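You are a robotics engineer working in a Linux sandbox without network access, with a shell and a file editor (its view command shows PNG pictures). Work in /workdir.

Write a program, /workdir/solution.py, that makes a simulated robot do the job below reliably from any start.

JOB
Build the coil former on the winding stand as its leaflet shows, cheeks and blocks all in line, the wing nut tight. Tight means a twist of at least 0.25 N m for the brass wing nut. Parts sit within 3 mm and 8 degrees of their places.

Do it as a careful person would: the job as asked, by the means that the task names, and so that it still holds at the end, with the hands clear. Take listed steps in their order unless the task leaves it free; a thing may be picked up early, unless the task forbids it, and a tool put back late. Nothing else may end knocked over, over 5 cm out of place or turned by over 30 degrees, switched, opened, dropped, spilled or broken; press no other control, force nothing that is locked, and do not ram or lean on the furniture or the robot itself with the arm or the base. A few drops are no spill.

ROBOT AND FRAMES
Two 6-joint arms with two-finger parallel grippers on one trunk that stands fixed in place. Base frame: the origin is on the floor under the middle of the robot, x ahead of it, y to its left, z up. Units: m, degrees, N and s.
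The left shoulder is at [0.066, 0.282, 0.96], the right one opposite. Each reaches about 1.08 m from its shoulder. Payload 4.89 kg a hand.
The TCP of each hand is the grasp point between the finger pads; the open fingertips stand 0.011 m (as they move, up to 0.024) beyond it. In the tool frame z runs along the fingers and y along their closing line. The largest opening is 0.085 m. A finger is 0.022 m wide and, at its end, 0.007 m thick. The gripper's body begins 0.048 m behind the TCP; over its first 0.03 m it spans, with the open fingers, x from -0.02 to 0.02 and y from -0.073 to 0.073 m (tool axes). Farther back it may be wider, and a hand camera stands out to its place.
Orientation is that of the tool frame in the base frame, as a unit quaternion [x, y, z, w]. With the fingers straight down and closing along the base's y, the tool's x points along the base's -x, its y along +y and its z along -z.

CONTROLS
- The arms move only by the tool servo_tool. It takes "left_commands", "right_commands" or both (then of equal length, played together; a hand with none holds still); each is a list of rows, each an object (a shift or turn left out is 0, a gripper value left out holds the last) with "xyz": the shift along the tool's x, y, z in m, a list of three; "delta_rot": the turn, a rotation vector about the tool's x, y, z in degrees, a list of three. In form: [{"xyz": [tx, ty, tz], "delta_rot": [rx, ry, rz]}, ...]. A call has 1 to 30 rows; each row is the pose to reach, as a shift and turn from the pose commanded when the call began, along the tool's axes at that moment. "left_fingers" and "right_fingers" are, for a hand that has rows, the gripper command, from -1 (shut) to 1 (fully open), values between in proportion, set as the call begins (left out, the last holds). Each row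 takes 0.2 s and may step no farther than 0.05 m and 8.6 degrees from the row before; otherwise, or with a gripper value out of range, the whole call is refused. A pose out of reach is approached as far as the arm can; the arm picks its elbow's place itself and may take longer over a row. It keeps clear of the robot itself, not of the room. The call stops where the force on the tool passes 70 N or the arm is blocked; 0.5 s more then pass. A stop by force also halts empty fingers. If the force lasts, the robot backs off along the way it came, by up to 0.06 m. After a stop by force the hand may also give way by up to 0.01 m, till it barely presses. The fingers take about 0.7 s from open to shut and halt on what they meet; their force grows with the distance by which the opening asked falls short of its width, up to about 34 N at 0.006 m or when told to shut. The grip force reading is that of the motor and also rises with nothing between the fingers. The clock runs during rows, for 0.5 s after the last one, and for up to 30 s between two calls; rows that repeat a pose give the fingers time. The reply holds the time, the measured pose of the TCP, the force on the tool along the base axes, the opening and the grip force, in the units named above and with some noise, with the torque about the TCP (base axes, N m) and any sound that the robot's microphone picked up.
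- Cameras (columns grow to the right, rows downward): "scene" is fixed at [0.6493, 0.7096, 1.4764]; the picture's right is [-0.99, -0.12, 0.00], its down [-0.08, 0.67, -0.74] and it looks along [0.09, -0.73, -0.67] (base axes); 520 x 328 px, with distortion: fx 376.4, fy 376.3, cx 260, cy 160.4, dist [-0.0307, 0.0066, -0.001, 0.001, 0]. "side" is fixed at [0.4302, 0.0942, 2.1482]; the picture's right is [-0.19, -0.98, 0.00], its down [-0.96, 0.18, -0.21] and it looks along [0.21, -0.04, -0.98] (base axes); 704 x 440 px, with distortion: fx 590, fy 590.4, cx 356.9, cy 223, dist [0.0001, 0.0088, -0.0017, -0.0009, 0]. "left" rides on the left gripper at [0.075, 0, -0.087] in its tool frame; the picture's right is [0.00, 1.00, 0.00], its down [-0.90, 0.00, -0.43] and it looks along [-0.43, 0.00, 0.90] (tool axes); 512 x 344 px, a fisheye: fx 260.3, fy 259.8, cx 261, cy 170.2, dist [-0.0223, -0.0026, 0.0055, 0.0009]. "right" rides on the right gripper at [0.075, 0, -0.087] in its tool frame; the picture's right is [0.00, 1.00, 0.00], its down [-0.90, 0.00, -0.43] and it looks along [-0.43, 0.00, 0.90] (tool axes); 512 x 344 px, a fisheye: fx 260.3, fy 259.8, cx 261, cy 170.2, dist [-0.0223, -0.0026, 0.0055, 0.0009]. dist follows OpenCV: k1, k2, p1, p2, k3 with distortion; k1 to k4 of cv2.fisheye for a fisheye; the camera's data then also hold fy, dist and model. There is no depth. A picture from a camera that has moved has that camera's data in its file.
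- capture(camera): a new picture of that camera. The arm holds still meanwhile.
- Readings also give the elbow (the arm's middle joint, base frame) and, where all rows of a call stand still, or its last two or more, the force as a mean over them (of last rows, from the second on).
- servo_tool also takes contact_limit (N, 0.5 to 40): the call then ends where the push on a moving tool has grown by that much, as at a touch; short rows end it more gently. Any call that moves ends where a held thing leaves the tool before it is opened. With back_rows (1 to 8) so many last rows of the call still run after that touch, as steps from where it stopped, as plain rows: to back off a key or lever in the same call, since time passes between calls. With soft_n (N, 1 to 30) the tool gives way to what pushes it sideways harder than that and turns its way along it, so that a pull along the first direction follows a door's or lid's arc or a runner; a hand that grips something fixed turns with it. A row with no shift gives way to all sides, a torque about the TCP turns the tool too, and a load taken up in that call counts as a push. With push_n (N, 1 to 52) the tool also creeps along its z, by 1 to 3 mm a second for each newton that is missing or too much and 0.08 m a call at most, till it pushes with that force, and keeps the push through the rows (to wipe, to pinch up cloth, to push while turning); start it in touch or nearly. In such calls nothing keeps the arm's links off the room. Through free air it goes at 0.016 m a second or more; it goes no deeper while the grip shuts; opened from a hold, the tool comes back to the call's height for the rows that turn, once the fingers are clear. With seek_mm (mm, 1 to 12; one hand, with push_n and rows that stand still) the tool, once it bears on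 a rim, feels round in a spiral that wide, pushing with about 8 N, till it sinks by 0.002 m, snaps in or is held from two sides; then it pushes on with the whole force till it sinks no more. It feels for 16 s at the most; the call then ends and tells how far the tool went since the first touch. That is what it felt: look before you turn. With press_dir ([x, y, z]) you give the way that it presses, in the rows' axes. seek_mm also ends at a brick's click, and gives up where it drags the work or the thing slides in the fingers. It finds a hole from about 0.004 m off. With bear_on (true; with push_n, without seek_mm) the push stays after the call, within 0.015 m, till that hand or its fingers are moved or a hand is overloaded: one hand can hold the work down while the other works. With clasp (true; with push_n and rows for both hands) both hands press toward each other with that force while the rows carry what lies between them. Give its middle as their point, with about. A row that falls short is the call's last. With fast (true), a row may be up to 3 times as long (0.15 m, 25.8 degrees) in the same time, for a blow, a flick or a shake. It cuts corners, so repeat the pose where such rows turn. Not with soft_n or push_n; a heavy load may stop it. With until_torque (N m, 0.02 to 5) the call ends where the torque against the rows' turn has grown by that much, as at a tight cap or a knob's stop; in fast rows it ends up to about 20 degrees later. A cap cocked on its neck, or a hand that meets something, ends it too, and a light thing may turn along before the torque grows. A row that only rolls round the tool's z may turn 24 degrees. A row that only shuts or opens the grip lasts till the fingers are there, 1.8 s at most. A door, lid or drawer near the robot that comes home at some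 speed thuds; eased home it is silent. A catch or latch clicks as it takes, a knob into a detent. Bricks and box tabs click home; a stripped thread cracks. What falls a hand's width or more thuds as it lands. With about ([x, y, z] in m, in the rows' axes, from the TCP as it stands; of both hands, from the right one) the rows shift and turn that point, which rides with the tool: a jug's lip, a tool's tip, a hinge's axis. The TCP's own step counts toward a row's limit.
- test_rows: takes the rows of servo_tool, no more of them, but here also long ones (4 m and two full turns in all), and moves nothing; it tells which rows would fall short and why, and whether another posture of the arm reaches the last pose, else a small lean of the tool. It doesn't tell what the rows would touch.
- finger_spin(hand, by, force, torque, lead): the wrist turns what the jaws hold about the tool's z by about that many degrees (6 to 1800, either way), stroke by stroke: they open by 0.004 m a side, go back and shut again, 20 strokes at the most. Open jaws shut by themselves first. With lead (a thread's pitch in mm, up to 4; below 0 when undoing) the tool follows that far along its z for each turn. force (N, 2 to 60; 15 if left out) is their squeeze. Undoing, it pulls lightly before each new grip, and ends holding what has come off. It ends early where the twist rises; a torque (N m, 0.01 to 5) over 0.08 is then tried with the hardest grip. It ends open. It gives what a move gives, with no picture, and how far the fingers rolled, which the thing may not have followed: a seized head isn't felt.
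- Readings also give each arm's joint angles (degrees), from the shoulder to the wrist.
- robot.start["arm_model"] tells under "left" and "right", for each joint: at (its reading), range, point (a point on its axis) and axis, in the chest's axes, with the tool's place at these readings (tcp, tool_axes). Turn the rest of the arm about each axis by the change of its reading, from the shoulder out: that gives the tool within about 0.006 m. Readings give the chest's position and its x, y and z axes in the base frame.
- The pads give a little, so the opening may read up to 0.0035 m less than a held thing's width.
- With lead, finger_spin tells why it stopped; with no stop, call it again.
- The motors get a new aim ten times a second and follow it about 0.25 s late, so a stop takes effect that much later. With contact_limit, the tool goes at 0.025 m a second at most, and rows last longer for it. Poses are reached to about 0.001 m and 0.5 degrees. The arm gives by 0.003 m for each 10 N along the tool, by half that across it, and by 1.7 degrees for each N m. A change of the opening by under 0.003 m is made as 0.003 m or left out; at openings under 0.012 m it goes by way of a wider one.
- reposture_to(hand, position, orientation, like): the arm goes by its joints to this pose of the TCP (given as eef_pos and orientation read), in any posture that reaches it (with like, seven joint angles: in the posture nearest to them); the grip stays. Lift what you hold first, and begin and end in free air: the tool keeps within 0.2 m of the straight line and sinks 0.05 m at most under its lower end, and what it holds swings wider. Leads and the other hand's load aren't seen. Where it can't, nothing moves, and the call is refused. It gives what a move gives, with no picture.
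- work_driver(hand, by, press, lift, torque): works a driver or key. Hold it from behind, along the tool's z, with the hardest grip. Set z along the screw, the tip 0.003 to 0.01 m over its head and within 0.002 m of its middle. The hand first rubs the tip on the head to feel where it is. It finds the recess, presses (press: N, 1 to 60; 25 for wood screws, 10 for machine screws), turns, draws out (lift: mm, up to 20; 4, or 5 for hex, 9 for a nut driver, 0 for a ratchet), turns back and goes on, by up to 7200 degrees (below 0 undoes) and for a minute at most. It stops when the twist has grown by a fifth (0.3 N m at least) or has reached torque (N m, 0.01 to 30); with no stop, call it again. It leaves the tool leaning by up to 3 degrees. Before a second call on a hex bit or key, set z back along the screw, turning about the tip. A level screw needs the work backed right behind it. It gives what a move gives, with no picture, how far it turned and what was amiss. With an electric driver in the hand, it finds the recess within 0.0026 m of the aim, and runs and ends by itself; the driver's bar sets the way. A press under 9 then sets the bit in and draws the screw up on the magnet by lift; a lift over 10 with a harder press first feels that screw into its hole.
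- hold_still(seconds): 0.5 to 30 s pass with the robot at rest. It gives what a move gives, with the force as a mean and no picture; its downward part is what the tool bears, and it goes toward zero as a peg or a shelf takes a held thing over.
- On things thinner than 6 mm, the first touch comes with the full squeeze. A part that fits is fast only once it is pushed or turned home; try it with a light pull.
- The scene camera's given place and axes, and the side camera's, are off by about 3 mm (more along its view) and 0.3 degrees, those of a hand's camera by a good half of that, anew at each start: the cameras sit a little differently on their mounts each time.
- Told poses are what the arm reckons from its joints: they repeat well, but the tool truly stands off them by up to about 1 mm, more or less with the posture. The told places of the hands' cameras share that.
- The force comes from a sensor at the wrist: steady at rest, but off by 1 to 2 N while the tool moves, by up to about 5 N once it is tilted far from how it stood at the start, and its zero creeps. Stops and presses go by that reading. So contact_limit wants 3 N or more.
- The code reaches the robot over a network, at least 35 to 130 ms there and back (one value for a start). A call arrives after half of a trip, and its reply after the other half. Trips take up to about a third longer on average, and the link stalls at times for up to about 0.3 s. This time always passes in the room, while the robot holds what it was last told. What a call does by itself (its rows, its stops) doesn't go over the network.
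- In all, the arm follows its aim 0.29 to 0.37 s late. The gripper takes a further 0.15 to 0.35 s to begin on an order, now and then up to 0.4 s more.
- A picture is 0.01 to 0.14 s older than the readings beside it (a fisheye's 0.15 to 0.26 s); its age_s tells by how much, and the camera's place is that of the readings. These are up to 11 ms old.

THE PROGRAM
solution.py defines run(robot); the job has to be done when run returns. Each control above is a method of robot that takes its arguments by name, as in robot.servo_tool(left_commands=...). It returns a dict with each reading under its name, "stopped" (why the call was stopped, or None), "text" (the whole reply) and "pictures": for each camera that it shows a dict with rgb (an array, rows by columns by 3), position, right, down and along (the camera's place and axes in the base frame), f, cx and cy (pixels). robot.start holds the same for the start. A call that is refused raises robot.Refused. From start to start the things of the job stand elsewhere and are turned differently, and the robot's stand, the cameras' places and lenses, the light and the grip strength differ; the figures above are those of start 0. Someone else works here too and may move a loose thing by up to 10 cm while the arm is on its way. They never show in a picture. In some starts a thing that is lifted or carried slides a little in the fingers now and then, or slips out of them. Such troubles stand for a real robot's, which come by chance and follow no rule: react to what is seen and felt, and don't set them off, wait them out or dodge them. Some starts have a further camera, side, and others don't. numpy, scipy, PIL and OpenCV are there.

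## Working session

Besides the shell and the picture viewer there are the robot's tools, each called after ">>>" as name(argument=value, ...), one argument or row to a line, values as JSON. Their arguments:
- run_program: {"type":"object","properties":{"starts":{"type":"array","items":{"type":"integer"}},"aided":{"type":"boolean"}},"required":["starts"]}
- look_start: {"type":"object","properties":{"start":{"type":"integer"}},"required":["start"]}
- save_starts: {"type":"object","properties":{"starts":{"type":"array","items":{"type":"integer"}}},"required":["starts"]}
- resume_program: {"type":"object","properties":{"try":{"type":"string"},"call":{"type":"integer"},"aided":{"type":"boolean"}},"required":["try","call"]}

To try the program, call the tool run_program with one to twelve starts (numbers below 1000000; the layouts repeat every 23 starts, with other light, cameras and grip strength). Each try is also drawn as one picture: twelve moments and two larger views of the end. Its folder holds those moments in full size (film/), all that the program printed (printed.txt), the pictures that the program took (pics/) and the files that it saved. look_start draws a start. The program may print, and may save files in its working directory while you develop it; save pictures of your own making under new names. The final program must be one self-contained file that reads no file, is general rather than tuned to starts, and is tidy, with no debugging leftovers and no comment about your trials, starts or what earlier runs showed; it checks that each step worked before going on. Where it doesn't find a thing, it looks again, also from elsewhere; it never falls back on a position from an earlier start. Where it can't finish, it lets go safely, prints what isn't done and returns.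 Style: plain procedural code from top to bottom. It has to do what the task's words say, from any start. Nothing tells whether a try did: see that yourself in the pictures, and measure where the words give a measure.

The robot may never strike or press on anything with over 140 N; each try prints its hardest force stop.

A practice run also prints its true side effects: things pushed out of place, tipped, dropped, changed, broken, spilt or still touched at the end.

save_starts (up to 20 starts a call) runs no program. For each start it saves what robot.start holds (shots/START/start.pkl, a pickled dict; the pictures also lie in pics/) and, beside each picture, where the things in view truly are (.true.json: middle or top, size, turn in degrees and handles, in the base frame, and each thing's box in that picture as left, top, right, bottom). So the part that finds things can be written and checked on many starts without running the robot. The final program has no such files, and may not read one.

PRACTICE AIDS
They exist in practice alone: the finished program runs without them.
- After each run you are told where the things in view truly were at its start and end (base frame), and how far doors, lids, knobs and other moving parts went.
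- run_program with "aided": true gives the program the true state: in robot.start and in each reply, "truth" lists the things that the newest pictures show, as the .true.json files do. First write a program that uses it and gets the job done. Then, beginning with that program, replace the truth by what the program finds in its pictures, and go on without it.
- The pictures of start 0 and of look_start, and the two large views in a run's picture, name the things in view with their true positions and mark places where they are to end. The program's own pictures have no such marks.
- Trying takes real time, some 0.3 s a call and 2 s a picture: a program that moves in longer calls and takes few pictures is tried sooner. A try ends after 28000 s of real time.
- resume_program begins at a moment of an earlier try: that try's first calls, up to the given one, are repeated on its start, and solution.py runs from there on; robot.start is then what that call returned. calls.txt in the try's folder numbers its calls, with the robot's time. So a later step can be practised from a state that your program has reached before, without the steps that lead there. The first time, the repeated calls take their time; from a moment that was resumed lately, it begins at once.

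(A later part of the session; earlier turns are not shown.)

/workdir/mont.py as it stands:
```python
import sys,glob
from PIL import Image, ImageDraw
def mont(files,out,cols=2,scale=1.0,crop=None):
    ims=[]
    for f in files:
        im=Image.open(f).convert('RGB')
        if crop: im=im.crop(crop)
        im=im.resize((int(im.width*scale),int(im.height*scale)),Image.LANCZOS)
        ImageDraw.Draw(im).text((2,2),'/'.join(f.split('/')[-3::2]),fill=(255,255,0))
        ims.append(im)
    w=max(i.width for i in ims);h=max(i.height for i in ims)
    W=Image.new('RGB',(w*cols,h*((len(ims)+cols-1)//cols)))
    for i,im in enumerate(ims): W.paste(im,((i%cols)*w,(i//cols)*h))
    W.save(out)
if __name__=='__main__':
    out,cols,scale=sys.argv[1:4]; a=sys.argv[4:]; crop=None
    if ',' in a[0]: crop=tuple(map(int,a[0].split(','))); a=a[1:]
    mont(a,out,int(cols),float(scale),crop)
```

View /workdir/start0/pics/000_scene.png

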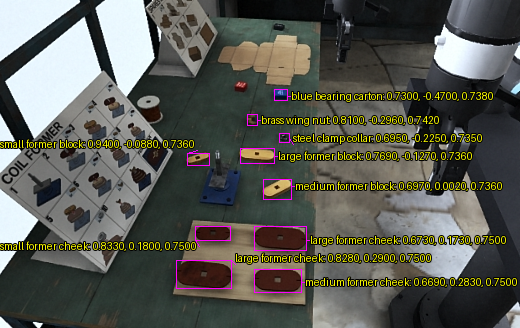

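View /workdir/start0/pics/000_side.png

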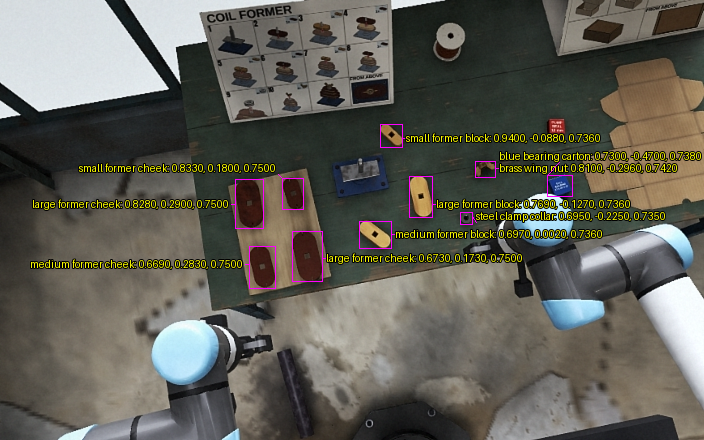

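```bash
cd /workdir && cat ls_true.py; python3 -c "
import pickle,numpy as np
lay=pickle.load(open('layouts.pkl','rb'))
print(lay[0])
"; ls runs/003_start0/pics runs/004_start0/pics runs/005_start0/pics; cat e3.py; cat runs/007_start0/printed.txt | head -60
```

```text
import json,glob,pickle
for s in range(23):
    th={}
    for f in sorted(glob.glob(f'shots/{s}/pics/*.true.json')):
        for t in json.load(open(f))['things']:
            th[(t['name'],tuple(t['centre']))]=t
    d=pickle.load(open(f'shots/{s}/start.pkl','rb'))
    print('START',s,list(d['pictures']),d['left_eef_pos'],d['right_eef_pos'],d['chest position'], d['pictures']['left']['f'],d['pictures']['left']['rgb'].shape)
    for k,t in sorted(th.items()):
        print('   ',t['name'],t['centre'],t['size'],t['yaw'],t['tilt'],t['foot_top_z'],{a:b for a,b in t.items() if a not in('name','centre','size','yaw','tilt','foot_top_z','box')} or '')
(array([0.848, 0.006, 0.738]), 90, [{'name': 'large former cheek', 'centre': [0.828, 0.29, 0.75], 'size': [0.122, 0.058, 0.005], 'yaw': 1.0, 'tilt': 0, 'foot_top_z': [0.748, 0.753], 'box': [235, 179, 263, 228]}, {'name': 'large former block', 'centre': [0.769, -0.127, 0.736], 'size': [0.104, 0.044, 0.013], 'yaw': 180.0, 'tilt': 0, 'foot_top_z': [0.73, 0.743], 'box': [409, 176, 432, 217]}, {'name': 'large former cheek', 'centre': [0.673, 0.173, 0.75], 'size': [0.122, 0.058, 0.005], 'yaw': 3.0, 'tilt': 0, 'foot_top_z': [0.748, 0.753], 'box': [292, 231, 322, 281]}, {'name': 'medium former block', 'centre': [0.697, 0.002, 0.736], 'size': [0.086, 0.035, 0.013], 'yaw': 42.0, 'tilt': 0, 'foot_top_z': [0.73, 0.743], 'box': [359, 221, 391, 248]}, {'name': 'medium former cheek', 'centre': [0.669, 0.283, 0.75], 'size': [0.102, 0.049, 0.005], 'yaw': 5.0, 'tilt': 0, 'foot_top_z':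 [0.748, 0.753], 'box': [249, 246, 275, 288]}, {'name': 'small former block', 'centre': [0.94, -0.088, 0.736], 'size': [0.068, 0.026, 0.013], 'yaw': -147.0, 'tilt': 0, 'foot_top_z': [0.73, 0.743], 'box': [380, 124, 402, 147]}, {'name': 'small former cheek', 'centre': [0.833, 0.18, 0.75], 'size': [0.082, 0.04, 0.005], 'yaw': 7.0, 'tilt': 0, 'foot_top_z': [0.748, 0.753], 'box': [282, 178, 303, 209]}, {'name': 'steel clamp collar', 'centre': [0.695, -0.225, 0.735], 'size': [0.028, 0.028, 0.01], 'yaw': -35.0, 'tilt': 0, 'foot_top_z': [0.73, 0.74], 'box': [460, 212, 472, 224]}, {'name': 'brass wing nut', 'centre': [0.81, -0.296, 0.742], 'size': [0.054, 0.023, 0.028], 'yaw': -75.0, 'tilt': 90, 'foot_top_z': [0.73, 0.753], 'box': [475, 161, 495, 177]}, {'name': 'blue bearing carton', 'centre': [0.73, -0.47, 0.738], 'size': [0.044, 0.044, 0.017], 'yaw': -82.0, 'tilt': 0, 'foot_top_z': [0.73, 0.747], 'box': [547, 175, 572, 196]}])
runs/003_start0/pics:
000_left.json
000_left.png
000_right.json
000_right.png
000_scene.json
000_scene.png
000_side.json
000_side.png
005_right.json
005_right.png
007_right.json
007_right.png
010_right.json
010_right.png
012_right.json
012_right.png
016_right.json
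016_right.png
018_right.json
018_right.png
021_right.json
021_right.png
024_right.json
024_right.png
026_right.json
026_right.png
029_right.json
029_right.png
031_right.json
031_right.png
035_right.json
035_right.png
037_right.json
037_right.png
040_right.json
040_right.png
042_right.json
042_right.png
046_right.json
046_right.png
050_right.json
050_right.png
052_right.json
052_right.png
056_left.json
056_left.png
059_left.json
059_left.png
061_left.json
061_left.png
063_left.json
063_left.png
066_left.json
066_left.png

runs/004_start0/pics:
000_left.json
000_left.png
000_right.json
000_right.png
000_scene.json
000_scene.png
000_side.json
000_side.png
002_right.json
002_right.png
003_right.json
003_right.png
004_right.json
004_right.png
005_right.json
005_right.png
006_right.json
006_right.png
009_right.json
009_right.png
011_right.json
011_right.png
014_right.json
014_right.png
016_right.json
016_right.png
019_right.json
019_right.png
021_right.json
021_right.png
024_right.json
024_right.png
026_right.json
026_right.png
029_right.json
029_right.png
031_right.json
031_right.png
034_right.json
034_right.png
038_left.json
038_left.png
040_left.json
040_left.png
043_left.json
043_left.png
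045_left.json
045_left.png
048_left.json
048_left.png
050_left.json
050_left.png
053_left.json
053_left.png
055_left.json
055_left.png
058_left.json
058_left.png
060_left.json
060_left.png
063_left.json
063_left.png
065_left.json
065_left.png
068_left.json
068_left.png
070_scene.json
070_scene.png
072_scene.json
072_scene.png
074_right.json
074_right.png
077_right.json
077_right.png
079_right.json
079_right.png
082_right.json
082_right.png
084_right.json
084_right.png
087_right.json
087_right.png
089_scene.json
089_scene.png
091_scene.json
091_scene.png
093_right.json
093_right.png
095_right.json
095_right.png
098_right.json
098_right.png
100_right.json
100_right.png
103_right.json
103_right.png
105_right.json
105_right.png
107_scene.json
107_scene.png
109_scene.json
109_scene.png
111_right.json
111_right.png
113_right.json
113_right.png
116_right.json
116_right.png
118_right.json
118_right.png
121_right.json
121_right.png
123_right.json
123_right.png
125_scene.json
125_scene.png
127_scene.json
127_scene.png
129_right.json
129_right.png
131_right.json
131_right.png
134_right.json
134_right.png
136_right.json
136_right.png
138_right.json
138_right.png
141_right.json
141_right.png
146_left.json
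146_left.png
149_left.json
149_left.png
151_left.json
151_left.png
153_left.json
153_left.png
156_left.json
156_left.png
158_left.json
158_left.png
161_left.json
161_left.png
164_left.json
164_left.png
166_left.json
166_left.png
168_left.json
168_left.png
171_left.json
171_left.png
173_left.json
173_left.png
176_left.json
176_left.png
179_left.json
179_left.png
181_left.json
181_left.png
183_left.json
183_left.png
185_left.json
185_left.png

runs/005_start0/pics:
000_left.json
000_left.png
000_right.json
000_right.png
000_scene.json
000_scene.png
000_side.json
000_side.png
001_right.json
001_right.png
003_right.json
003_right.png
005_right.json
005_right.png
007_right.json
007_right.png
011_right.json
011_right.png
013_right.json
013_right.png
016_right.json
016_right.png
017_scene.json
017_scene.png
019_right.json
019_right.png
022_right.json
022_right.png
024_right.json
024_right.png
026_right.json
026_right.png
030_right.json
030_right.png
032_right.json
032_right.png
036_right.json
036_right.png
038_left.json
038_left.png
def run(robot):
    note(robot.start); h = 'right'; N = 'brass wing nut'
    for up in (0.15, 0.06, 0.03):
        t = true(robot, N, h)[0]
        Rn = Rot.from_euler('ZX', [t['yaw'], t['tilt']], degrees=True)
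        c = np.array(t['centre']) + Rn.apply([0, 0, 0.0055]); c[2] -= 0.0005
        R = down(t['yaw'] + 90, 35)
        g = np.array([0.003, 0, ext(0.053) - 0.006]) if t['tilt'] < 100 else np.array([0.007, 0, ext(0.053) - 0.004])
        goto(robot, h, c - R.apply(g) + Z * up, R, fingers=fing(0.072))
    t = true(robot, N, h)[0]
    show('down', goto(robot, h, c - R.apply(g), R, step=0.005, contact_limit=6), h)
    show('grip', grip(robot, h, 0), h); true(robot, N, h)
    show('up', goto(robot, h, c - R.apply(g) + Z * 0.05, R, step=0.02), h); true(robot, N, h)
    spot = np.array([0.76, -0.33, 0.73 + 0.0195])
    R = down(-90, -55)
    show('turn', goto(robot, h, spot - R.apply(g) + Z * 0.04, R), h); true(robot, N, h); true(robot, N)
    show('set', goto(robot, h, spot - R.apply(g) - Z * 0.002, R, step=0.003, contact_limit=4), h); true(robot, N, h)
    show('open', grip(robot, h, 0.072), h); true(robot, N, h)
    goto(robot, h, spot - R.apply(g) + Z * 0.05, R, step=0.02)
    t = true(robot, N, h)[0]
    yaw = (t['yaw'] + 90) % 180 - 90
    R = down(yaw); c = np.array(t['centre']); c[2] = 0.73 + 0.002 + ext(0.023)
    goto(robot, h, c + Z * 0.05, R, fingers=fing(0.04)); true(robot, N, h)
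    show('down', goto(robot, h, c, R, step=0.005, contact_limit=6), h)
    show('grip', grip(robot, h, 0), h); true(robot, N, h)
    goto(robot, h, c + Z * 0.145, R); true(robot, N, h)
    R = down(90)
    top = np.array([0.85, 0.0098, 0.86 + 0.002 + ext(0.023)])
    goto(robot, h, top + Z * 0.01, R)
    show('hover', goto(robot, h, top + Z * 0.004, R), h); true(robot, N, h)
    RL = down(-55, 50); goto(robot, 'left', cam_at([0.85, 0.01, 0.86], 0.22, RL), RL); true(robot, N, 'left')
step 41.5 [0.8502, 0.0096, 0.8871] F [-0.5, -0.2, -0.5] T [0.02, -0.06, 0.01] gap 0.0231 33.6 j7 -70.0 None []
step 42.8 [0.8501, 0.0096, 0.887] F [-0.2, -0.2, -0.5] T [0.02, -0.02, 0.01] gap 0.0231 34.1 j7 -70.0 None []
step 44.1 [0.8502, 0.0098, 0.8855] F [-0.6, -0.4, -0.9] T [-0.02, -0.04, 0.0] gap 0.0231 34.2 j7 -70.0 None []
step 45.4 [0.8499, 0.0095, 0.8844] F [-0.5, -1.4, -1.0] T [-0.02, 0.07, 0.01] gap 0.0231 33.4 j7 -70.0 None []
step 46.7 [0.8499, 0.0095, 0.8844] F [-3.7, -2.0, 1.3] T [-0.02, 0.11, 0.0] gap 0.0231 33.4 j7 -70.1 None []
step 48.0 [0.8499, 0.0095, 0.8844] F [-3.8, -2.0, 3.0] T [-0.05, 0.13, 0.01] gap 0.0231 34.2 j7 -70.1 None []
step 49.3 [0.8499, 0.0095, 0.8844] F [-3.9, -1.8, 4.8] T [-0.05, 0.13, 0.01] gap 0.0231 34.0 j7 -70.1 None []
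step 50.6 [0.8499, 0.0095, 0.8844] F [-3.6, -1.9, 6.2] T [-0.06, 0.18, 0.01] gap 0.0231 33.4 j7 -70.1 None []
  truth [([0.85, 0.01, 0.872], -90.0, 0)]
open 52.7 [0.8498, 0.0095, 0.8845] F [0.0, 0.0, -0.1] T [0.0, 0.0, 0.01] gap 0.0286 0.1 j7 -70.1 None []
  truth [([0.85, 0.01, 0.872], -90.0, 0)]
turn 56.2 [0.8504, 0.0092, 0.8818] F [-0.4, -0.1, -0.6] T [-0.04, -0.01, 0.05] gap 0.0286 1.0 j7 111.2 None []
  truth [([0.85, 0.01, 0.871], 132.0, 0)]
shut 64.0 [0.8504, 0.0093, 0.8815] F [-0.1, -0.3, -0.7] T [0.05, -0.02, -0.01] gap 0.0286 0.1 j7 -108.9 None []
turn 66.5 [0.8507, 0.0094, 0.8813] F [-0.1, -0.6, -1.1] T [0.06, 0.01, 0.03] gap 0.0286 1.2 j7 71.1 None []
  truth [([0.85, 0.01, 0.871], -8.0, 0)]
shut 74.1 [0.8506, 0.0092, 0.8812] F [-0.6, -0.7, -0.4] T [0.0, -0.05, 0.0] gap 0.0286 0.1 j7 -109.2 None []
turn 76.6 [0.8506, 0.0091, 0.8807] F [-0.6, -1.5, -0.2] T [0.02, 0.02, 0.03] gap 0.0286 0.3 j7 71.1 None []
  truth [([0.85, 0.01, 0.87], 172.0, 0)]
shut 84.2 [0.8507, 0.0095, 0.8804] F [-0.1, -0.5, 0.0] T [-0.03, 0.04, 0.01] gap 0.0286 0.4 j7 -109.0 None []
turn 86.8 [0.8509, 0.0095, 0.88] F [-0.5, -1.2, -0.9] T [0.09, -0.05, 0.02] gap 0.0286 0.9 j7 71.2 None []
  truth [([0.85, 0.01, 0.869], -8.0, 0)]
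shut 94.1 [0.8505, 0.0095, 0.8802] F [-0.3, -0.6, -0.6] T [-0.01, 0.0, 0.01] gap 0.0286 0.1 j7 -109.0 None []
turn 96.6 [0.8507, 0.0093, 0.8797] F [-0.1, -1.0, -0.3] T [0.06, 0.0, 0.04] gap 0.0289 1.0 j7 71.1 None []
  truth [([0.85, 0.01, 0.868], 172.0, 0)]
shut 104.1 [0.8502, 0.0095, 0.8795] F [-0.4, -0.6, -0.6] T [-0.02, -0.04, 0.02] gap 0.0286 0.3 j7 -108.9 None []
turn 106.6 [0.8505, 0.0095, 0.8791] F [0.6, -0.2, -0.1] T [-0.01, 0.01, 0.04] gap 0.0286 1.0 j7 71.2 None []
  truth [([0.85, 0.01, 0.868], -8.0, 0)]
shut 113.9 [0.8505, 0.0093, 0.8793] F [0.1, 0.0, -0.3] T [0.01, 0.01, 0.01] gap 0.0286 0.3 j7 -109.0 None []
turn 116.5 [0.8508, 0.0094, 0.8789] F [0.0, -0.7, -0.4] T [-0.01, -0.04, 0.03] gap 0.0286 0.7 j7 71.1 None []
  truth [([0.85, 0.01, 0.867], 172.0, 0)]
shut 123.8 [0.8505, 0.0094, 0.8786] F [-0.4, -1.0, -0.3] T [0.06, 0.01, 0.02] gap 0.0286 0.6 j7 -109.0 None []
turn 126.3 [0.8508, 0.0094, 0.8781] F [0.0, -1.3, -1.0] T [-0.01, -0.02, 0.03] gap 0.0286 0.7 j7 71.3 None []
  truth [([0.85, 0.01, 0.866], -8.0, 0)]
shut 133.5 [0.8504, 0.0096, 0.878] F [-0.7, -0.8, 0.0] T [0.0, -0.07, 0.02] gap 0.0286 0.4 j7 -108.8 None []
```

```bash
cd /workdir && python3 mont.py v/a.png 3 1.0 runs/004_start0/pics/{009,014,024,074,093,111,129,141}_right.png runs/004_start0/pics/{146,151}_left.png runs/005_start0/pics/{016,036}_right.png; python3 - <<'E'
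import pickle,numpy as np
lay=pickle.load(open('/workdir/layouts.pkl','rb'))
for s,(p,y,th) in lay.items():
    print(s,p.round(2),y,' '.join(f"{''.join(w[0] for w in t['name'].split())}({t['centre'][0]:.2f},{t['centre'][1]:.2f},{t['yaw']:.0f})" for t in th))
E
ls v
```

```text
0 [0.85 0.01 0.74] 90 lfc(0.83,0.29,1) lfb(0.77,-0.13,180) lfc(0.67,0.17,3) mfb(0.70,0.00,42) mfc(0.67,0.28,5) sfb(0.94,-0.09,-147) sfc(0.83,0.18,7) scc(0.69,-0.23,-35) bwn(0.81,-0.30,-75) bbc(0.73,-0.47,-82)
1 [0.85 0.01 0.74] 90 lfc(0.88,0.25,-22) lfb(0.83,-0.14,-91) lfc(0.69,0.21,-20) mfb(0.94,-0.16,-5) mfc(0.73,0.31,-18) sfb(0.77,-0.04,158) sfc(0.84,0.15,-16) scc(0.74,-0.22,77) bwn(0.89,-0.32,48) rpb(0.78,0.23,-110)
2 [0.86 0.01 0.74] 90 lfc(0.91,0.28,-15) lfb(0.85,-0.11,28) lfc(0.73,0.20,-13) mfb(0.90,-0.39,-166) mfc(0.76,0.31,-11) sfb(0.88,-0.23,-47) sfc(0.89,0.17,-9) scc(0.73,-0.05,-76) bwn(0.80,-0.28,-76) rpb(0.82,0.24,-103)
3 [0.63 0.1  0.74] 0 lfc(0.36,0.10,93) lfb(0.82,0.17,-1) lfc(0.48,-0.05,95) mfb(0.94,0.14,9) mfc(0.37,-0.06,97) sfb(0.61,-0.03,-102) sfc(0.47,0.11,99) scc(0.84,-0.08,-150) bwn(0.82,0.25,-81) cfl(0.53,0.33,-4) rpb(0.42,0.03,5) wws(0.93,0.40,0)
4 [ 0.85 -0.09  0.74] 90 lfc(0.93,0.21,-4) lfb(0.69,-0.24,-117) lfc(0.77,0.10,-2) mfb(0.97,-0.28,-87) mfc(0.77,0.21,0) sfb(0.77,-0.06,3) sfc(0.93,0.10,2) scc(0.92,-0.04,17) bwn(0.64,-0.44,55)
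5 [0.85 0.01 0.74] 90 lfc(0.84,0.28,25) lfb(1.01,-0.27,125) lfc(0.75,0.11,27) mfb(0.78,-0.21,92) mfc(0.70,0.20,29) sfb(0.69,-0.10,52) sfc(0.90,0.18,31) scc(0.82,-0.11,-38) bwn(0.83,-0.23,-74)
6 [0.85 0.01 0.74] 90 lfc(0.86,0.33,22) lfb(0.77,-0.36,10) lfc(0.76,0.16,24) mfb(0.78,0.01,-89) mfc(0.72,0.26,26) sfb(0.95,-0.08,-131) sfc(0.91,0.23,28) scc(0.71,-0.17,29) bwn(0.66,-0.26,39)
7 [0.85 0.06 0.74] 90 lfc(0.84,0.35,17) lfb(0.72,-0.31,172) lfc(0.72,0.20,19) mfb(0.67,0.01,48) mfc(0.69,0.30,21) sfb(1.01,-0.32,114) sfc(0.88,0.25,23) scc(0.97,-0.12,-150) bwn(0.75,-0.13,-17)
8 [ 0.85 -0.05  0.74] 90 lfc(0.84,0.21,11) lfb(0.81,-0.26,-27) lfc(0.71,0.07,13) mfb(0.66,-0.04,-176) mfc(0.68,0.18,15) sfb(0.85,-0.16,-1) sfc(0.86,0.11,17) scc(1.05,-0.32,25) bwn(0.65,-0.12,-49) rpb(0.77,0.14,-77)
9 [ 0.85 -0.09  0.74] 85 lfc(0.88,0.21,-1) lfb(0.91,-0.25,107) lfc(0.72,0.10,1) mfb(0.93,-0.01,143) mfc(0.71,0.21,3) sfb(0.67,-0.33,-83) sfc(0.88,0.10,5) scc(0.71,0.01,-159) bwn(0.77,-0.24,-54)
10 [0.85 0.06 0.74] 90 lfc(0.89,0.31,-3) lfb(0.75,-0.26,153) lfc(0.72,0.20,-1) mfb(0.74,0.07,8) mfc(0.73,0.31,1) sfb(0.72,-0.08,170) sfc(0.89,0.20,3) scc(0.73,0.01,30) bwn(0.89,-0.14,-174) rpb(0.81,0.26,-91)
11 [0.85 0.06 0.74] 90 lfc(0.93,0.32,-15) lfb(0.85,-0.06,88) lfc(0.75,0.25,-13) mfb(0.73,0.09,161) mfc(0.78,0.36,-11) sfb(0.66,-0.04,-174) sfc(0.91,0.21,-9) scc(0.79,-0.25,25) bwn(1.02,-0.21,-115) bbc(0.73,-0.42,-82)
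12 [0.85 0.01 0.74] 90 lfc(0.86,0.32,7) lfb(0.83,-0.14,-7) lfc(0.72,0.19,9) mfb(0.98,-0.28,-65) mfc(0.70,0.29,11) sfb(0.67,-0.17,-137) sfc(0.88,0.21,13) scc(0.73,-0.02,-61) bwn(0.81,-0.37,172) rpb(0.79,0.25,-81)
13 [0.85 0.06 0.74] 90 lfc(0.85,0.32,5) lfb(0.74,0.04,108) lfc(0.71,0.19,7) mfb(0.69,-0.19,-75) mfc(0.69,0.30,9) sfb(0.78,-0.21,-38) sfc(0.86,0.21,11) scc(0.72,-0.35,-75) bwn(0.88,-0.21,-32) rpb(0.78,0.26,-83)
14 [ 0.85 -0.09  0.74] 90 lfc(0.90,0.14,3) lfb(0.78,-0.26,13) lfc(0.75,0.02,5) mfb(0.68,-0.23,-112) mfc(0.74,0.13,7) sfb(0.77,-0.40,-26) sfc(0.91,0.03,9) scc(0.93,-0.16,77) bwn(0.82,-0.17,-6)
15 [0.9  0.01 0.74] 90 lfc(0.96,0.27,-19) lfb(0.84,-0.14,-56) lfc(0.77,0.21,-17) mfb(0.73,-0.26,-113) mfc(0.81,0.31,-15) sfb(0.72,0.01,50) sfc(0.93,0.16,-13) scc(0.80,-0.01,-19) bwn(0.83,-0.27,-48) rpb(0.87,0.24,-107)
16 [ 0.85 -0.09  0.74] 90 lfc(0.88,0.21,-10) lfb(0.75,-0.47,94) lfc(0.71,0.12,-8) mfb(0.85,-0.39,-176) mfc(0.72,0.23,-6) sfb(0.71,-0.03,56) sfc(0.86,0.10,-4) scc(0.87,-0.27,99) bwn(0.73,-0.29,173)
17 [ 0.85 -0.09  0.74] 90 lfc(0.93,0.22,-5) lfb(0.72,-0.36,156) lfc(0.76,0.12,-3) mfb(0.97,-0.25,101) mfc(0.77,0.23,-1) sfb(0.87,-0.21,165) sfc(0.92,0.12,1) scc(0.74,-0.07,-144) bwn(0.73,-0.16,35)
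18 [ 0.86 -0.09  0.74] 90 lfc(0.92,0.23,-5) lfb(0.89,-0.25,4) lfc(0.76,0.13,-3) mfb(0.93,-0.15,109) mfc(0.76,0.24,-1) sfb(0.69,-0.09,-27) sfc(0.92,0.12,1) scc(0.84,-0.43,-150) bwn(0.72,-0.18,37)
19 [0.85 0.01 0.74] 95 lfc(0.83,0.28,20) lfb(0.70,-0.04,172) lfc(0.72,0.12,22) mfb(0.84,-0.19,158) mfc(0.68,0.22,24) sfb(0.69,-0.19,-31) sfc(0.87,0.17,26) scc(0.98,0.01,-103) bwn(0.83,-0.29,-41)
20 [0.64 0.1  0.74] 0 lfc(0.38,0.14,72) lfb(0.62,-0.09,-162) lfc(0.44,-0.05,74) mfb(0.77,0.18,90) mfc(0.34,-0.01,76) sfb(0.73,-0.07,28) sfc(0.48,0.11,78) scc(0.77,0.05,-113) bwn(0.93,0.04,135) cfl(0.59,0.37,6) rpb(0.41,0.05,-16)
21 [0.9  0.06 0.74] 90 lfc(0.96,0.30,-11) lfb(0.81,-0.30,-156) lfc(0.79,0.22,-9) mfb(0.73,-0.07,-133) mfc(0.81,0.33,-7) sfb(0.93,-0.16,127) sfc(0.95,0.20,-5) scc(0.85,-0.18,17) bwn(0.71,-0.20,168)
22 [0.85 0.01 0.74] 90 lfc(0.88,0.28,-7) lfb(0.83,-0.38,-4) lfc(0.71,0.18,-5) mfb(0.77,-0.06,-79) mfc(0.72,0.29,-3) sfb(0.78,-0.23,48) sfc(0.87,0.17,-1) scc(0.76,0.04,98) bwn(0.68,-0.27,-71)
a.png
leaf0.png
m.png
m2.png
m3.png
side_a.png
side_b.png
side_c.png
side_d.png
```

View /workdir/v/a.png

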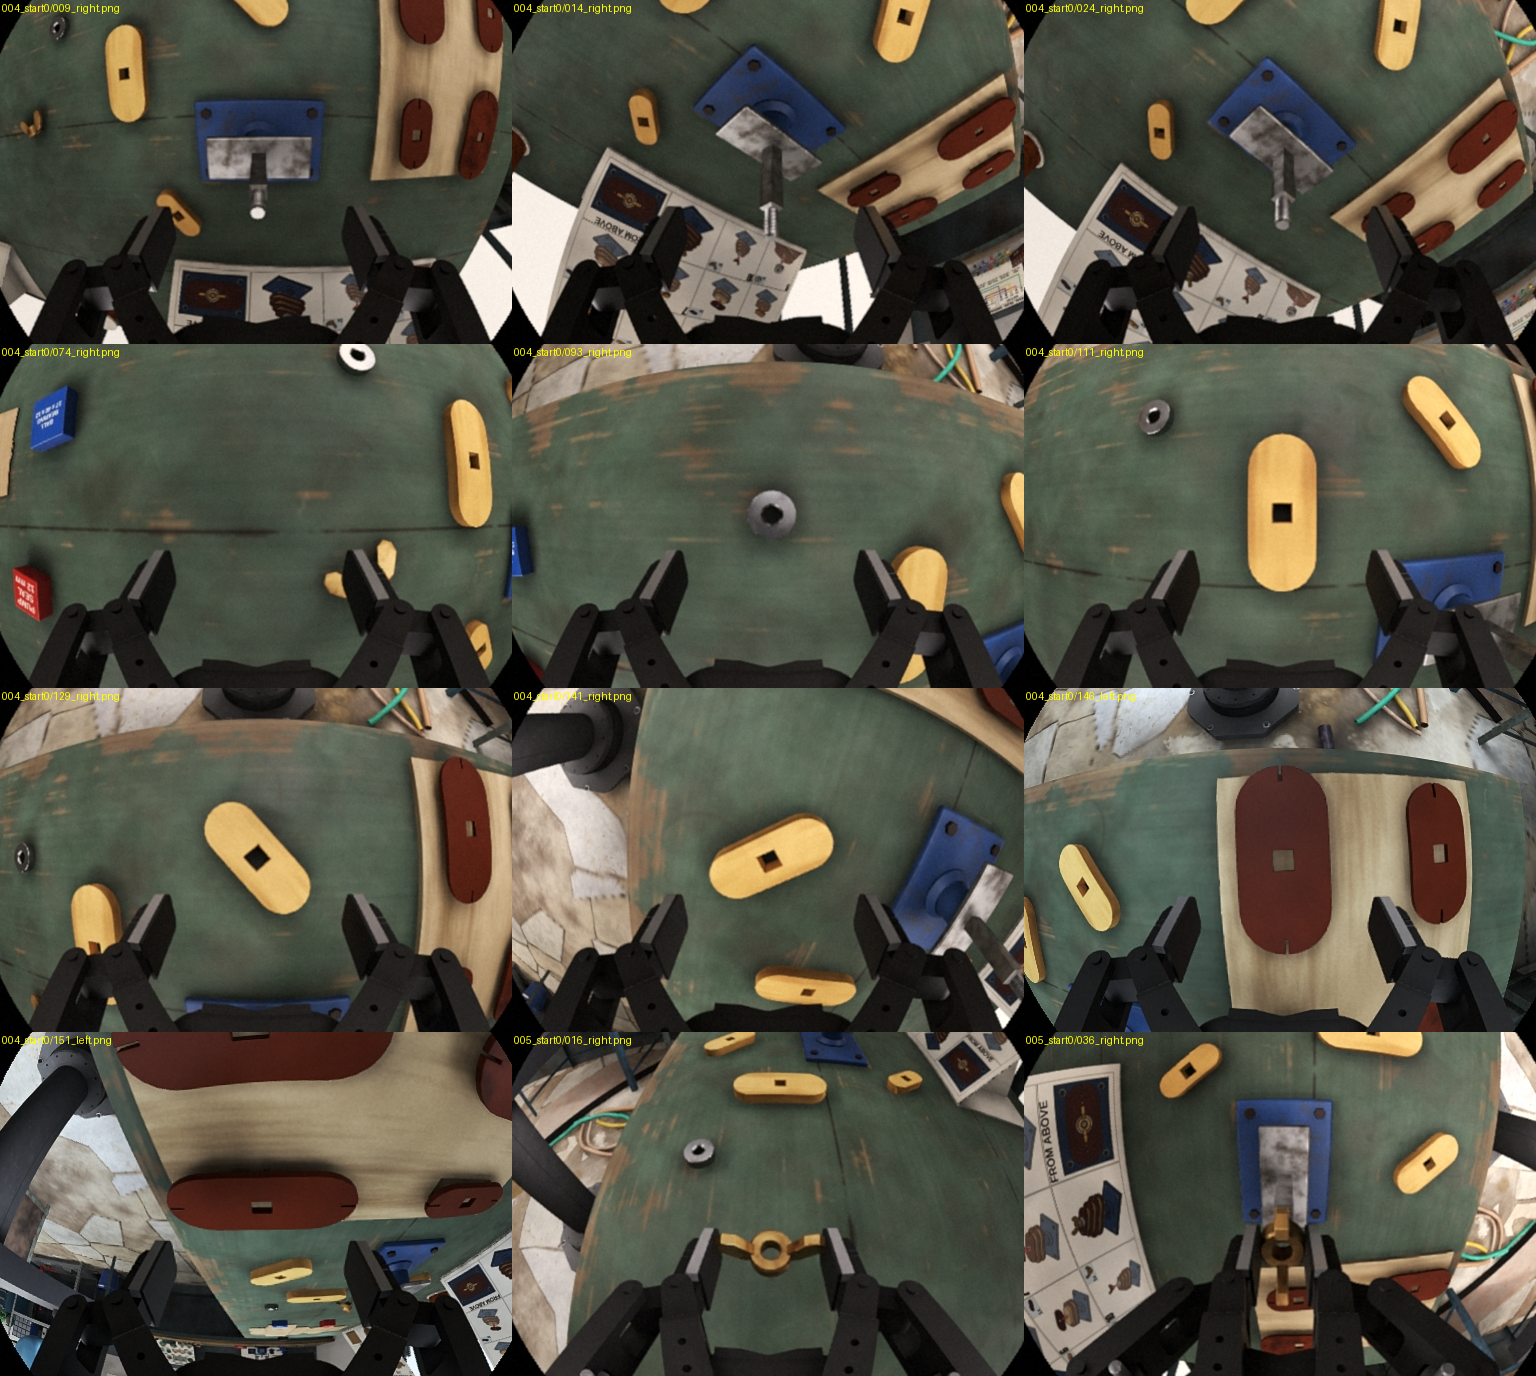

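View /workdir/v/leaf0.png

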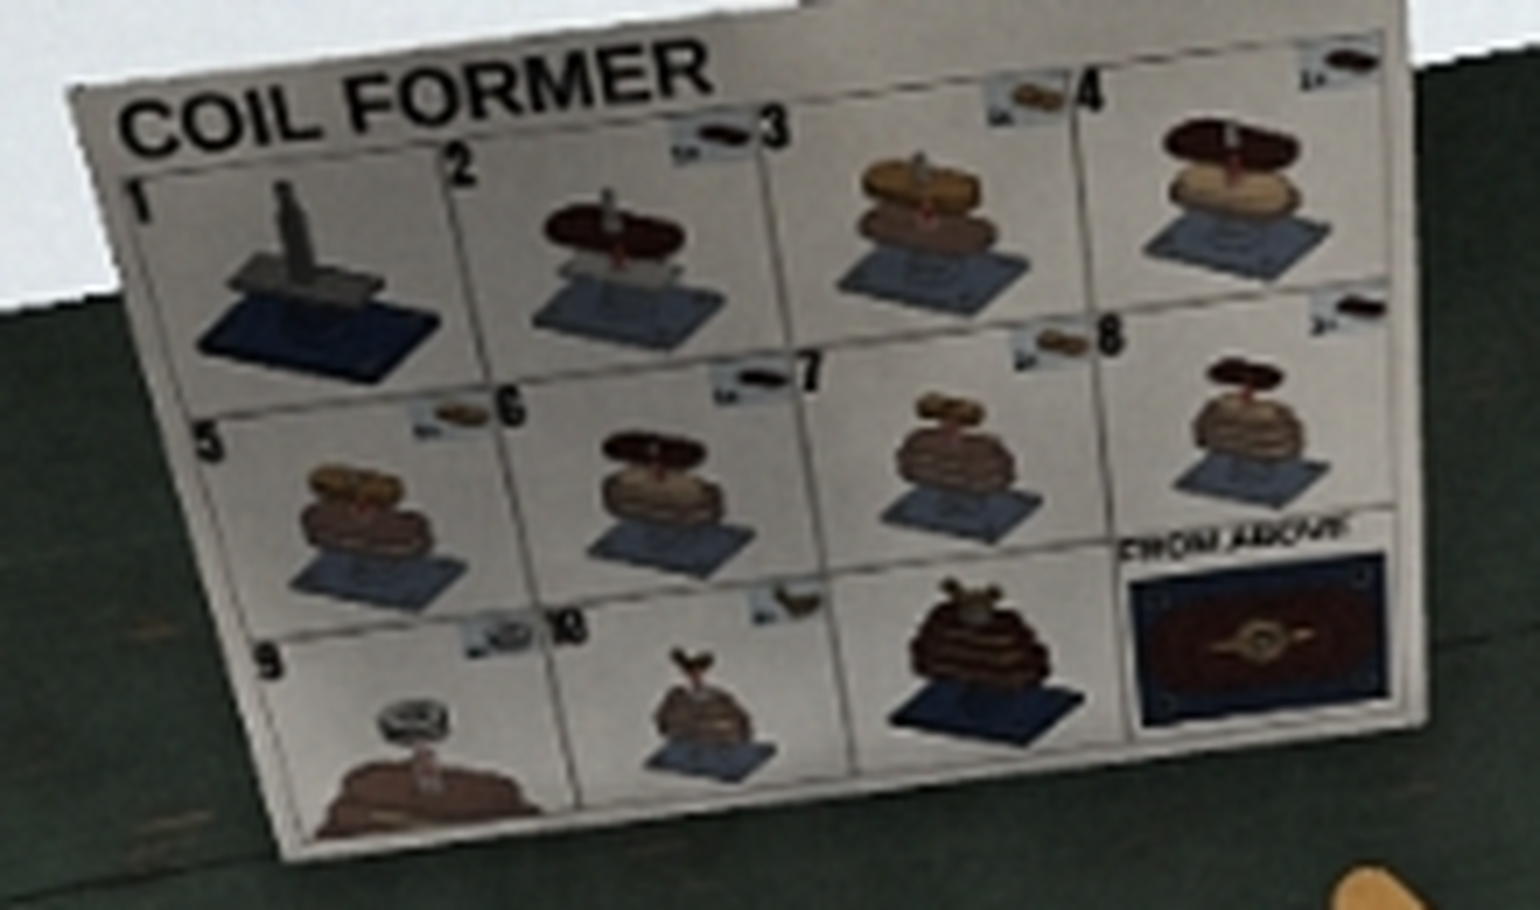

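```bash
cd /workdir && python3 - <<'E'
import pickle,numpy as np,glob
d=pickle.load(open('shots/0/start.pkl','rb'))
for k,v in d.items():
    if k not in('pictures','text'): print(k,v)
print({k:(v if k!='rgb' else v.shape) for k,v in d['pictures']['left'].items()})
for f in sorted(glob.glob('shots/*/start.pkl'),key=lambda f:int(f.split('/')[1])):
    d=pickle.load(open(f,'rb')); print(f.split('/')[1],list(d['pictures']),d['left_eef_pos'],d['right_eef_pos'],d['chest position'],d['pictures']['scene']['position'],d['pictures']['left']['f'],d['pictures']['left']['rgb'].shape[:2],d['pictures']['left'].get('model'))
E
```

```text
stopped None
t 0.0
left_eef_pos [0.4711, 0.3034, 1.1302]
left_orientation [0.001, 1.0, 0.0, 0.0]
left_force [0.0, 0.0, 0.0]
left_ft_torque [0.0, 0.0, 0.0]
left_finger_gap 0.0853
left_grip_force 0.0
left_joint angles [-2.5, -11.7, 0.0, 102.3, 90.6, 90.0, -2.5]
left_elbow [-0.026, 0.409, 1.376]
right_eef_pos [0.5622, -0.201, 1.0484]
right_orientation [0.0, 1.0, 0.0, 0.0]
right_force [0.0, 0.0, 0.0]
right_ft_torque [0.0, 0.0, 0.0]
right_finger_gap 0.0853
right_grip_force 0.0
right_joint angles [9.4, 6.8, 0.0, 96.7, 103.5, 90.0, 9.4]
right_elbow [0.1081, -0.4051, 1.3822]
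chest position [0.0001, -0.0001, 0.9599]
chest axes [[1.0, -0.0004, 0.0], [0.0004, 1.0, 0.0], [0.0, 0.0, 1.0]]
arm_model {'left': {'at': [-2.46, -11.74, 0.0, 102.3, 90.59, 89.98, -2.53], 'range': [[-170.0, 170.0], [-95.0, 112.0], [0.0, 0.0], [2.0, 164.0], [-66.0, 273.0], [-170.0, 170.0], [-175.0, 175.0]], 'point': [[0.06, 0.42, 0.0], [0.0659, 0.2821, 0.0], [0.0659, 0.2821, 0.0], [-0.0261, 0.4093, 0.4161], [0.3655, 0.4261, 0.4123], [0.371, 0.2992, 0.4123], [0.4709, 0.3035, 0.3123]], 'axis': [[0.0, 0.0, -1.0], [-0.0429, 0.9991, 0.0], [0.0, 0.0, 0.0], [-0.0429, 0.9991, 0.0], [0.0429, -0.9991, 0.0], [0.9991, 0.0429, 0.0005], [-0.0005, 0.0003, 1.0]], 'slides': [False, False, False, False, False, False, False], 'tcp': [0.471, 0.3035, 0.1703], 'tool_axes': [[-1.0, 0.0013, -0.0005], [0.0013, 1.0, -0.0003], [0.0005, -0.0003, -1.0]]}, 'right': {'at': [9.42, 6.78, 0.0, 96.74, 103.51, 90.01, 9.42], 'range': [[-170.0, 170.0], [-95.0, 112.0], [0.0, 0.0], [2.0, 164.0], [-66.0, 273.0], [-170.0, 170.0], [-175.0, 175.0]], 'point': [[0.06, -0.42, 0.0], [0.0374, -0.2839, 0.0], [0.0374, -0.2839, 0.0], [0.1084, -0.4049, 0.422], [0.4844, -0.3425, 0.3304], [0.4636, -0.2172, 0.3304], [0.5622, -0.2009, 0.2303]], 'axis': [[0.0, 0.0, 1.0], [-0.1637, 0.9865, 0.0], [0.0, 0.0, 0.0], [-0.1637, 0.9865, 0.0], [0.1637, -0.9865, 0.0], [-0.9865, -0.1637, 0.0003], [-0.0002, -0.0002, -1.0]], 'slides': [False, False, False, False, False, False, False], 'tcp': [0.5622, -0.2009, 0.0883], 'tool_axes': [[-1.0, -0.0001, 0.0002], [-0.0001, 1.0, -0.0002], [-0.0002, -0.0002, -1.0]]}}
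{'position': array([0.3969, 0.3031, 1.2164]), 'right': array([-1.e-04,  1.e+00,  8.e-04]), 'down': array([ 9.028e-01, -2.000e-04,  4.301e-01]), 'along': array([ 4.301e-01,  7.000e-04, -9.028e-01]), 'f': 260.3, 'cx': 261.0, 'cy': 170.2, 'fy': 259.8, 'dist': array([-0.0223, -0.0026,  0.0055,  0.0009]), 'model': 'fisheye', 'age_s': 0.191, 'rgb': (344, 512, 3)}
0 ['scene', 'right', 'left', 'side'] [0.4711, 0.3034, 1.1302] [0.5622, -0.201, 1.0484] [0.0001, -0.0001, 0.9599] [0.6493 0.7096 1.4764] 260.3 (344, 512) fisheye
1 ['scene', 'right', 'left', 'side'] [0.6253, 0.2952, 1.0926] [0.5429, -0.1392, 1.1027] [0.0, -0.0, 0.96] [ 0.4154 -0.6809  1.4281] 260.3 (344, 512) fisheye
2 ['scene', 'right', 'left', 'side'] [0.6411, 0.3781, 1.0814] [0.537, -0.1597, 1.1179] [0.0002, -0.0, 0.9602] [ 0.4336 -0.6998  1.4356] 260.3 (344, 512) fisheye
3 ['scene', 'right', 'left', 'side'] [0.6337, 0.318, 1.0664] [0.5372, -0.1617, 1.1022] [0.0, -0.0001, 0.9598] [ 1.3214 -0.287   1.4592] 260.3 (344, 512) fisheye
4 ['scene', 'right', 'left', 'side'] [0.5843, 0.3186, 1.1499] [0.519, -0.2097, 1.0443] [-0.0001, -0.0, 0.9599] [0.6008 0.7087 1.4222] 260.3 (344, 512) fisheye
5 ['scene', 'right', 'left', 'side'] [0.6534, 0.4459, 1.0967] [0.5476, -0.1185, 1.1175] [-0.0002, 0.0001, 0.9598] [ 0.4684 -0.5362  1.5996] 260.3 (344, 512) fisheye
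6 ['scene', 'right', 'left', 'side'] [0.5571, 0.3775, 1.1116] [0.5413, -0.1455, 1.0646] [0.0001, -0.0, 0.9601] [0.6059 0.5689 1.6419] 260.3 (344, 512) fisheye
7 ['scene', 'right', 'left', 'side'] [0.4845, 0.3609, 1.0982] [0.5467, -0.1244, 1.1161] [0.0001, 0.0, 0.9599] [0.6673 0.7931 1.4858] 260.3 (344, 512) fisheye
8 ['scene', 'right', 'left', 'side'] [0.686, 0.2818, 1.0562] [0.5457, -0.1273, 1.1507] [0.0, -0.0001, 0.9599] [ 0.6602 -0.6802  1.5802] 260.3 (344, 512) fisheye
9 ['scene', 'right', 'left', 'side'] [0.4918, 0.2694, 1.1277] [0.5328, -0.1742, 1.1382] [-0.0001, 0.0001, 0.9599] [ 0.5352 -0.9609  1.7738] 260.3 (344, 512) fisheye
10 ['scene', 'right', 'left', 'side'] [0.6698, 0.3762, 1.0689] [0.5392, -0.1531, 1.0668] [-0.0001, -0.0, 0.96] [0.923  0.7555 1.9084] 260.3 (344, 512) fisheye
11 ['scene', 'right', 'left', 'side'] [0.5977, 0.4197, 1.143] [0.6187, -0.1893, 1.047] [0.0001, -0.0001, 0.96] [0.401  0.9924 1.6841] 260.3 (344, 512) fisheye
12 ['scene', 'right', 'left', 'side'] [0.6157, 0.4222, 1.0755] [0.5503, -0.1061, 1.0871] [-0.0, 0.0002, 0.9599] [0.6931 0.6369 1.6119] 260.3 (344, 512) fisheye
13 ['scene', 'right', 'left', 'side'] [0.6287, 0.3536, 1.1098] [0.5487, -0.1125, 1.0596] [0.0001, -0.0001, 0.96] [ 0.9099 -0.5724  1.6545] 260.3 (344, 512) fisheye
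14 ['scene', 'right', 'left', 'side'] [0.5263, 0.1934, 1.0715] [0.6275, -0.2999, 1.137] [0.0001, -0.0002, 0.96] [0.5235 0.3374 1.6387] 260.3 (344, 512) fisheye
15 ['scene', 'right', 'left', 'side'] [0.6361, 0.3467, 1.102] [0.5366, -0.1628, 1.0817] [-0.0001, -0.0001, 0.96] [ 0.4532 -0.5736  1.4715] 260.3 (344, 512) fisheye
16 ['scene', 'right', 'left', 'side'] [0.5208, 0.2076, 1.0969] [0.6341, -0.2541, 1.1165] [-0.0, 0.0001, 0.9597] [ 0.2541 -1.462   1.8199] 260.3 (344, 512) fisheye
17 ['scene', 'right', 'left', 'side'] [0.6056, 0.3635, 1.1385] [0.5415, -0.1448, 1.1246] [-0.0003, -0.0001, 0.96] [ 0.4454 -0.6986  1.4575] 260.3 (344, 512) fisheye
18 ['scene', 'right', 'left', 'side'] [0.5829, 0.3459, 1.1394] [0.5322, -0.1761, 1.1491] [0.0, -0.0001, 0.9598] [ 0.6232 -0.7356  1.5668] 260.3 (344, 512) fisheye
19 ['scene', 'right', 'left', 'side'] [0.4973, 0.2574, 1.0863] [0.5447, -0.1325, 1.0614] [0.0001, 0.0, 0.96] [0.4613 0.6099 1.4925] 260.3 (344, 512) fisheye
20 ['scene', 'right', 'left', 'side'] [0.4904, 0.272, 1.1392] [0.5375, -0.1586, 1.0801] [-0.0, 0.0001, 0.9598] [ 1.15   -0.1273  1.6197] 260.3 (344, 512) fisheye
21 ['scene', 'right', 'left', 'side'] [0.5924, 0.4494, 1.0488] [0.5475, -0.1206, 1.0735] [0.0001, -0.0, 0.9599] [0.6349 0.6884 1.5748] 260.3 (344, 512) fisheye
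22 ['scene', 'right', 'left', 'side'] [0.5103, 0.3055, 1.1154] [0.5519, -0.0992, 1.0851] [0.0, 0.0001, 0.9599] [0.5751 0.9489 1.7401] 260.3 (344, 512) fisheye
123 ['scene', 'right', 'left', 'side'] [0.4941, 0.2633, 1.1115] [0.5458, -0.128, 1.1436] [-0.0001, 0.0, 0.96] [ 0.5587 -0.6458  1.5929] 260.3 (344, 512) fisheye
224 ['scene', 'right', 'left', 'side'] [0.6422, 0.2942, 1.0949] [0.5282, -0.1859, 1.1244] [-0.0, 0.0002, 0.9601] [ 0.469  -0.8519  1.8178] 260.3 (344, 512) fisheye
325 ['scene', 'right', 'left', 'side'] [0.531, 0.29, 1.1196] [0.5444, -0.1344, 1.1217] [0.0, -0.0, 0.9601] [ 1.126  -0.5357  1.4705] 260.3 (344, 512) fisheye
426 ['scene', 'right', 'left', 'side'] [0.6046, 0.3667, 1.1224] [0.5392, -0.1541, 1.0784] [0.0001, -0.0001, 0.9601] [0.6186 0.5199 1.6977] 260.3 (344, 512) fisheye
527 ['scene', 'right', 'left', 'side'] [0.4807, 0.2883, 1.1036] [0.553, -0.0937, 1.1184] [0.0001, -0.0001, 0.9601] [ 0.3376 -0.6763  1.3879] 260.3 (344, 512) fisheye
628 ['scene', 'right', 'left', 'side'] [0.497, 0.4202, 1.0659] [0.5523, -0.0949, 1.1104] [0.0001, 0.0002, 0.96] [0.4746 0.7926 1.4474] 260.3 (344, 512) fisheye
729 ['scene', 'right', 'left', 'side'] [0.5114, 0.2297, 1.1342] [0.5316, -0.1777, 1.1403] [-0.0001, 0.0, 0.9601] [ 0.6191 -0.715   1.6489] 260.3 (344, 512) fisheye
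830 ['scene', 'right', 'left', 'side'] [0.5518, 0.3923, 1.0703] [0.5328, -0.1749, 1.0779] [-0.0, 0.0001, 0.96] [0.6099 0.7775 1.4091] 260.3 (344, 512) fisheye
931 ['scene', 'right', 'left', 'side'] [0.5271, 0.3666, 1.1274] [0.5437, -0.1365, 1.0708] [-0.0001, 0.0, 0.9599] [0.5052 0.7438 1.4382] 260.3 (344, 512) fisheye
1032 ['scene', 'right', 'left', 'side'] [0.6123, 0.2871, 1.1207] [0.5428, -0.1371, 1.0947] [-0.0002, -0.0, 0.9598] [ 1.5157 -0.369   1.6837] 260.3 (344, 512) fisheye
1133 ['scene', 'right', 'left', 'side'] [0.6941, 0.3835, 1.0546] [0.5362, -0.1633, 1.0907] [0.0001, -0.0, 0.96] [ 1.1901 -0.708   1.9037] 260.3 (344, 512) fisheye
1234 ['scene', 'right', 'left', 'side'] [0.4609, 0.3181, 1.1126] [0.5244, -0.1979, 1.1442] [-0.0001, 0.0001, 0.9598] [0.6738 0.7838 1.433 ] 260.3 (344, 512) fisheye
1335 ['scene', 'right', 'left', 'side'] [0.5919, 0.3397, 1.1504] [0.5306, -0.18, 1.1067] [-0.0, 0.0, 0.9601] [0.5396 0.6176 1.556 ] 260.3 (344, 512) fisheye
1436 ['scene', 'right', 'left', 'side'] [0.5264, 0.2814, 1.1066] [0.5511, -0.1002, 1.0823] [-0.0001, 0.0, 0.9601] [0.5157 0.6233 1.5349] 260.3 (344, 512) fisheye
1537 ['scene', 'right', 'left', 'side'] [0.5366, 0.3394, 1.1435] [0.5447, -0.1332, 1.0839] [0.0, -0.0001, 0.96] [ 0.6213 -0.6823  1.4773] 260.3 (344, 512) fisheye
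1638 ['scene', 'right', 'left', 'side'] [0.5523, 0.3787, 1.0443] [0.529, -0.1852, 1.1315] [0.0001, -0.0001, 0.96] [0.5751 0.6496 1.5806] 260.3 (344, 512) fisheye
1739 ['scene', 'right', 'left', 'side'] [0.6383, 0.3317, 1.1116] [0.5198, -0.209, 1.0912] [-0.0001, -0.0, 0.96] [ 0.557  -0.558   1.6382] 260.3 (344, 512) fisheye
1840 ['scene', 'right', 'left', 'side'] [0.6549, 0.3347, 1.0465] [0.5508, -0.1036, 1.1086] [0.0, -0.0001, 0.9603] [ 0.8804 -0.5003  1.6554] 260.3 (344, 512) fisheye
1941 ['scene', 'right', 'left', 'side'] [0.5882, 0.3232, 1.143] [0.5279, -0.1886, 1.0592] [-0.0001, 0.0002, 0.9601] [ 0.6077 -0.5219  1.6566] 260.3 (344, 512) fisheye
2042 ['scene', 'right', 'left', 'side'] [0.5418, 0.2611, 1.0823] [0.538, -0.1567, 1.15] [0.0001, -0.0001, 0.96] [ 0.3811 -0.6703  1.5287] 260.3 (344, 512) fisheye
```

```bash
cd /workdir && python3 mont.py v/a.png 3 0.9 shots/{3,20,1032}/pics/000_scene.png shots/{3,20,8}/pics/000_side.png shots/{325,1133,16}/pics/000_scene.png; python3 - <<'E'
import pickle
lay=pickle.load(open('/workdir/layouts.pkl','rb'))
print([t for t in lay[3][2]][-3:])
E
```

```text
[{'name': 'coil former leaflet', 'centre': [0.533, 0.33, 0.863], 'size': [0.42, 0.193, 0.265], 'yaw': -4.0, 'tilt': 0, 'foot_top_z': [0.73, 0.995], 'box': [292, -1, 565, 202]}, {'name': 'ribbed parts board', 'centre': [0.419, 0.026, 0.739], 'size': [0.2, 0.28, 0.018], 'yaw': 5.0, 'tilt': 0, 'foot_top_z': [0.73, 0.748], 'box': [199, 122, 359, 299]}, {'name': 'white wire spool', 'centre': [0.93, 0.4, 0.763], 'size': [0.072, 0.072, 0.066], 'yaw': 0.0, 'tilt': 0, 'foot_top_z': [0.73, 0.796], 'box': [590, 144, 644, 190]}]
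```

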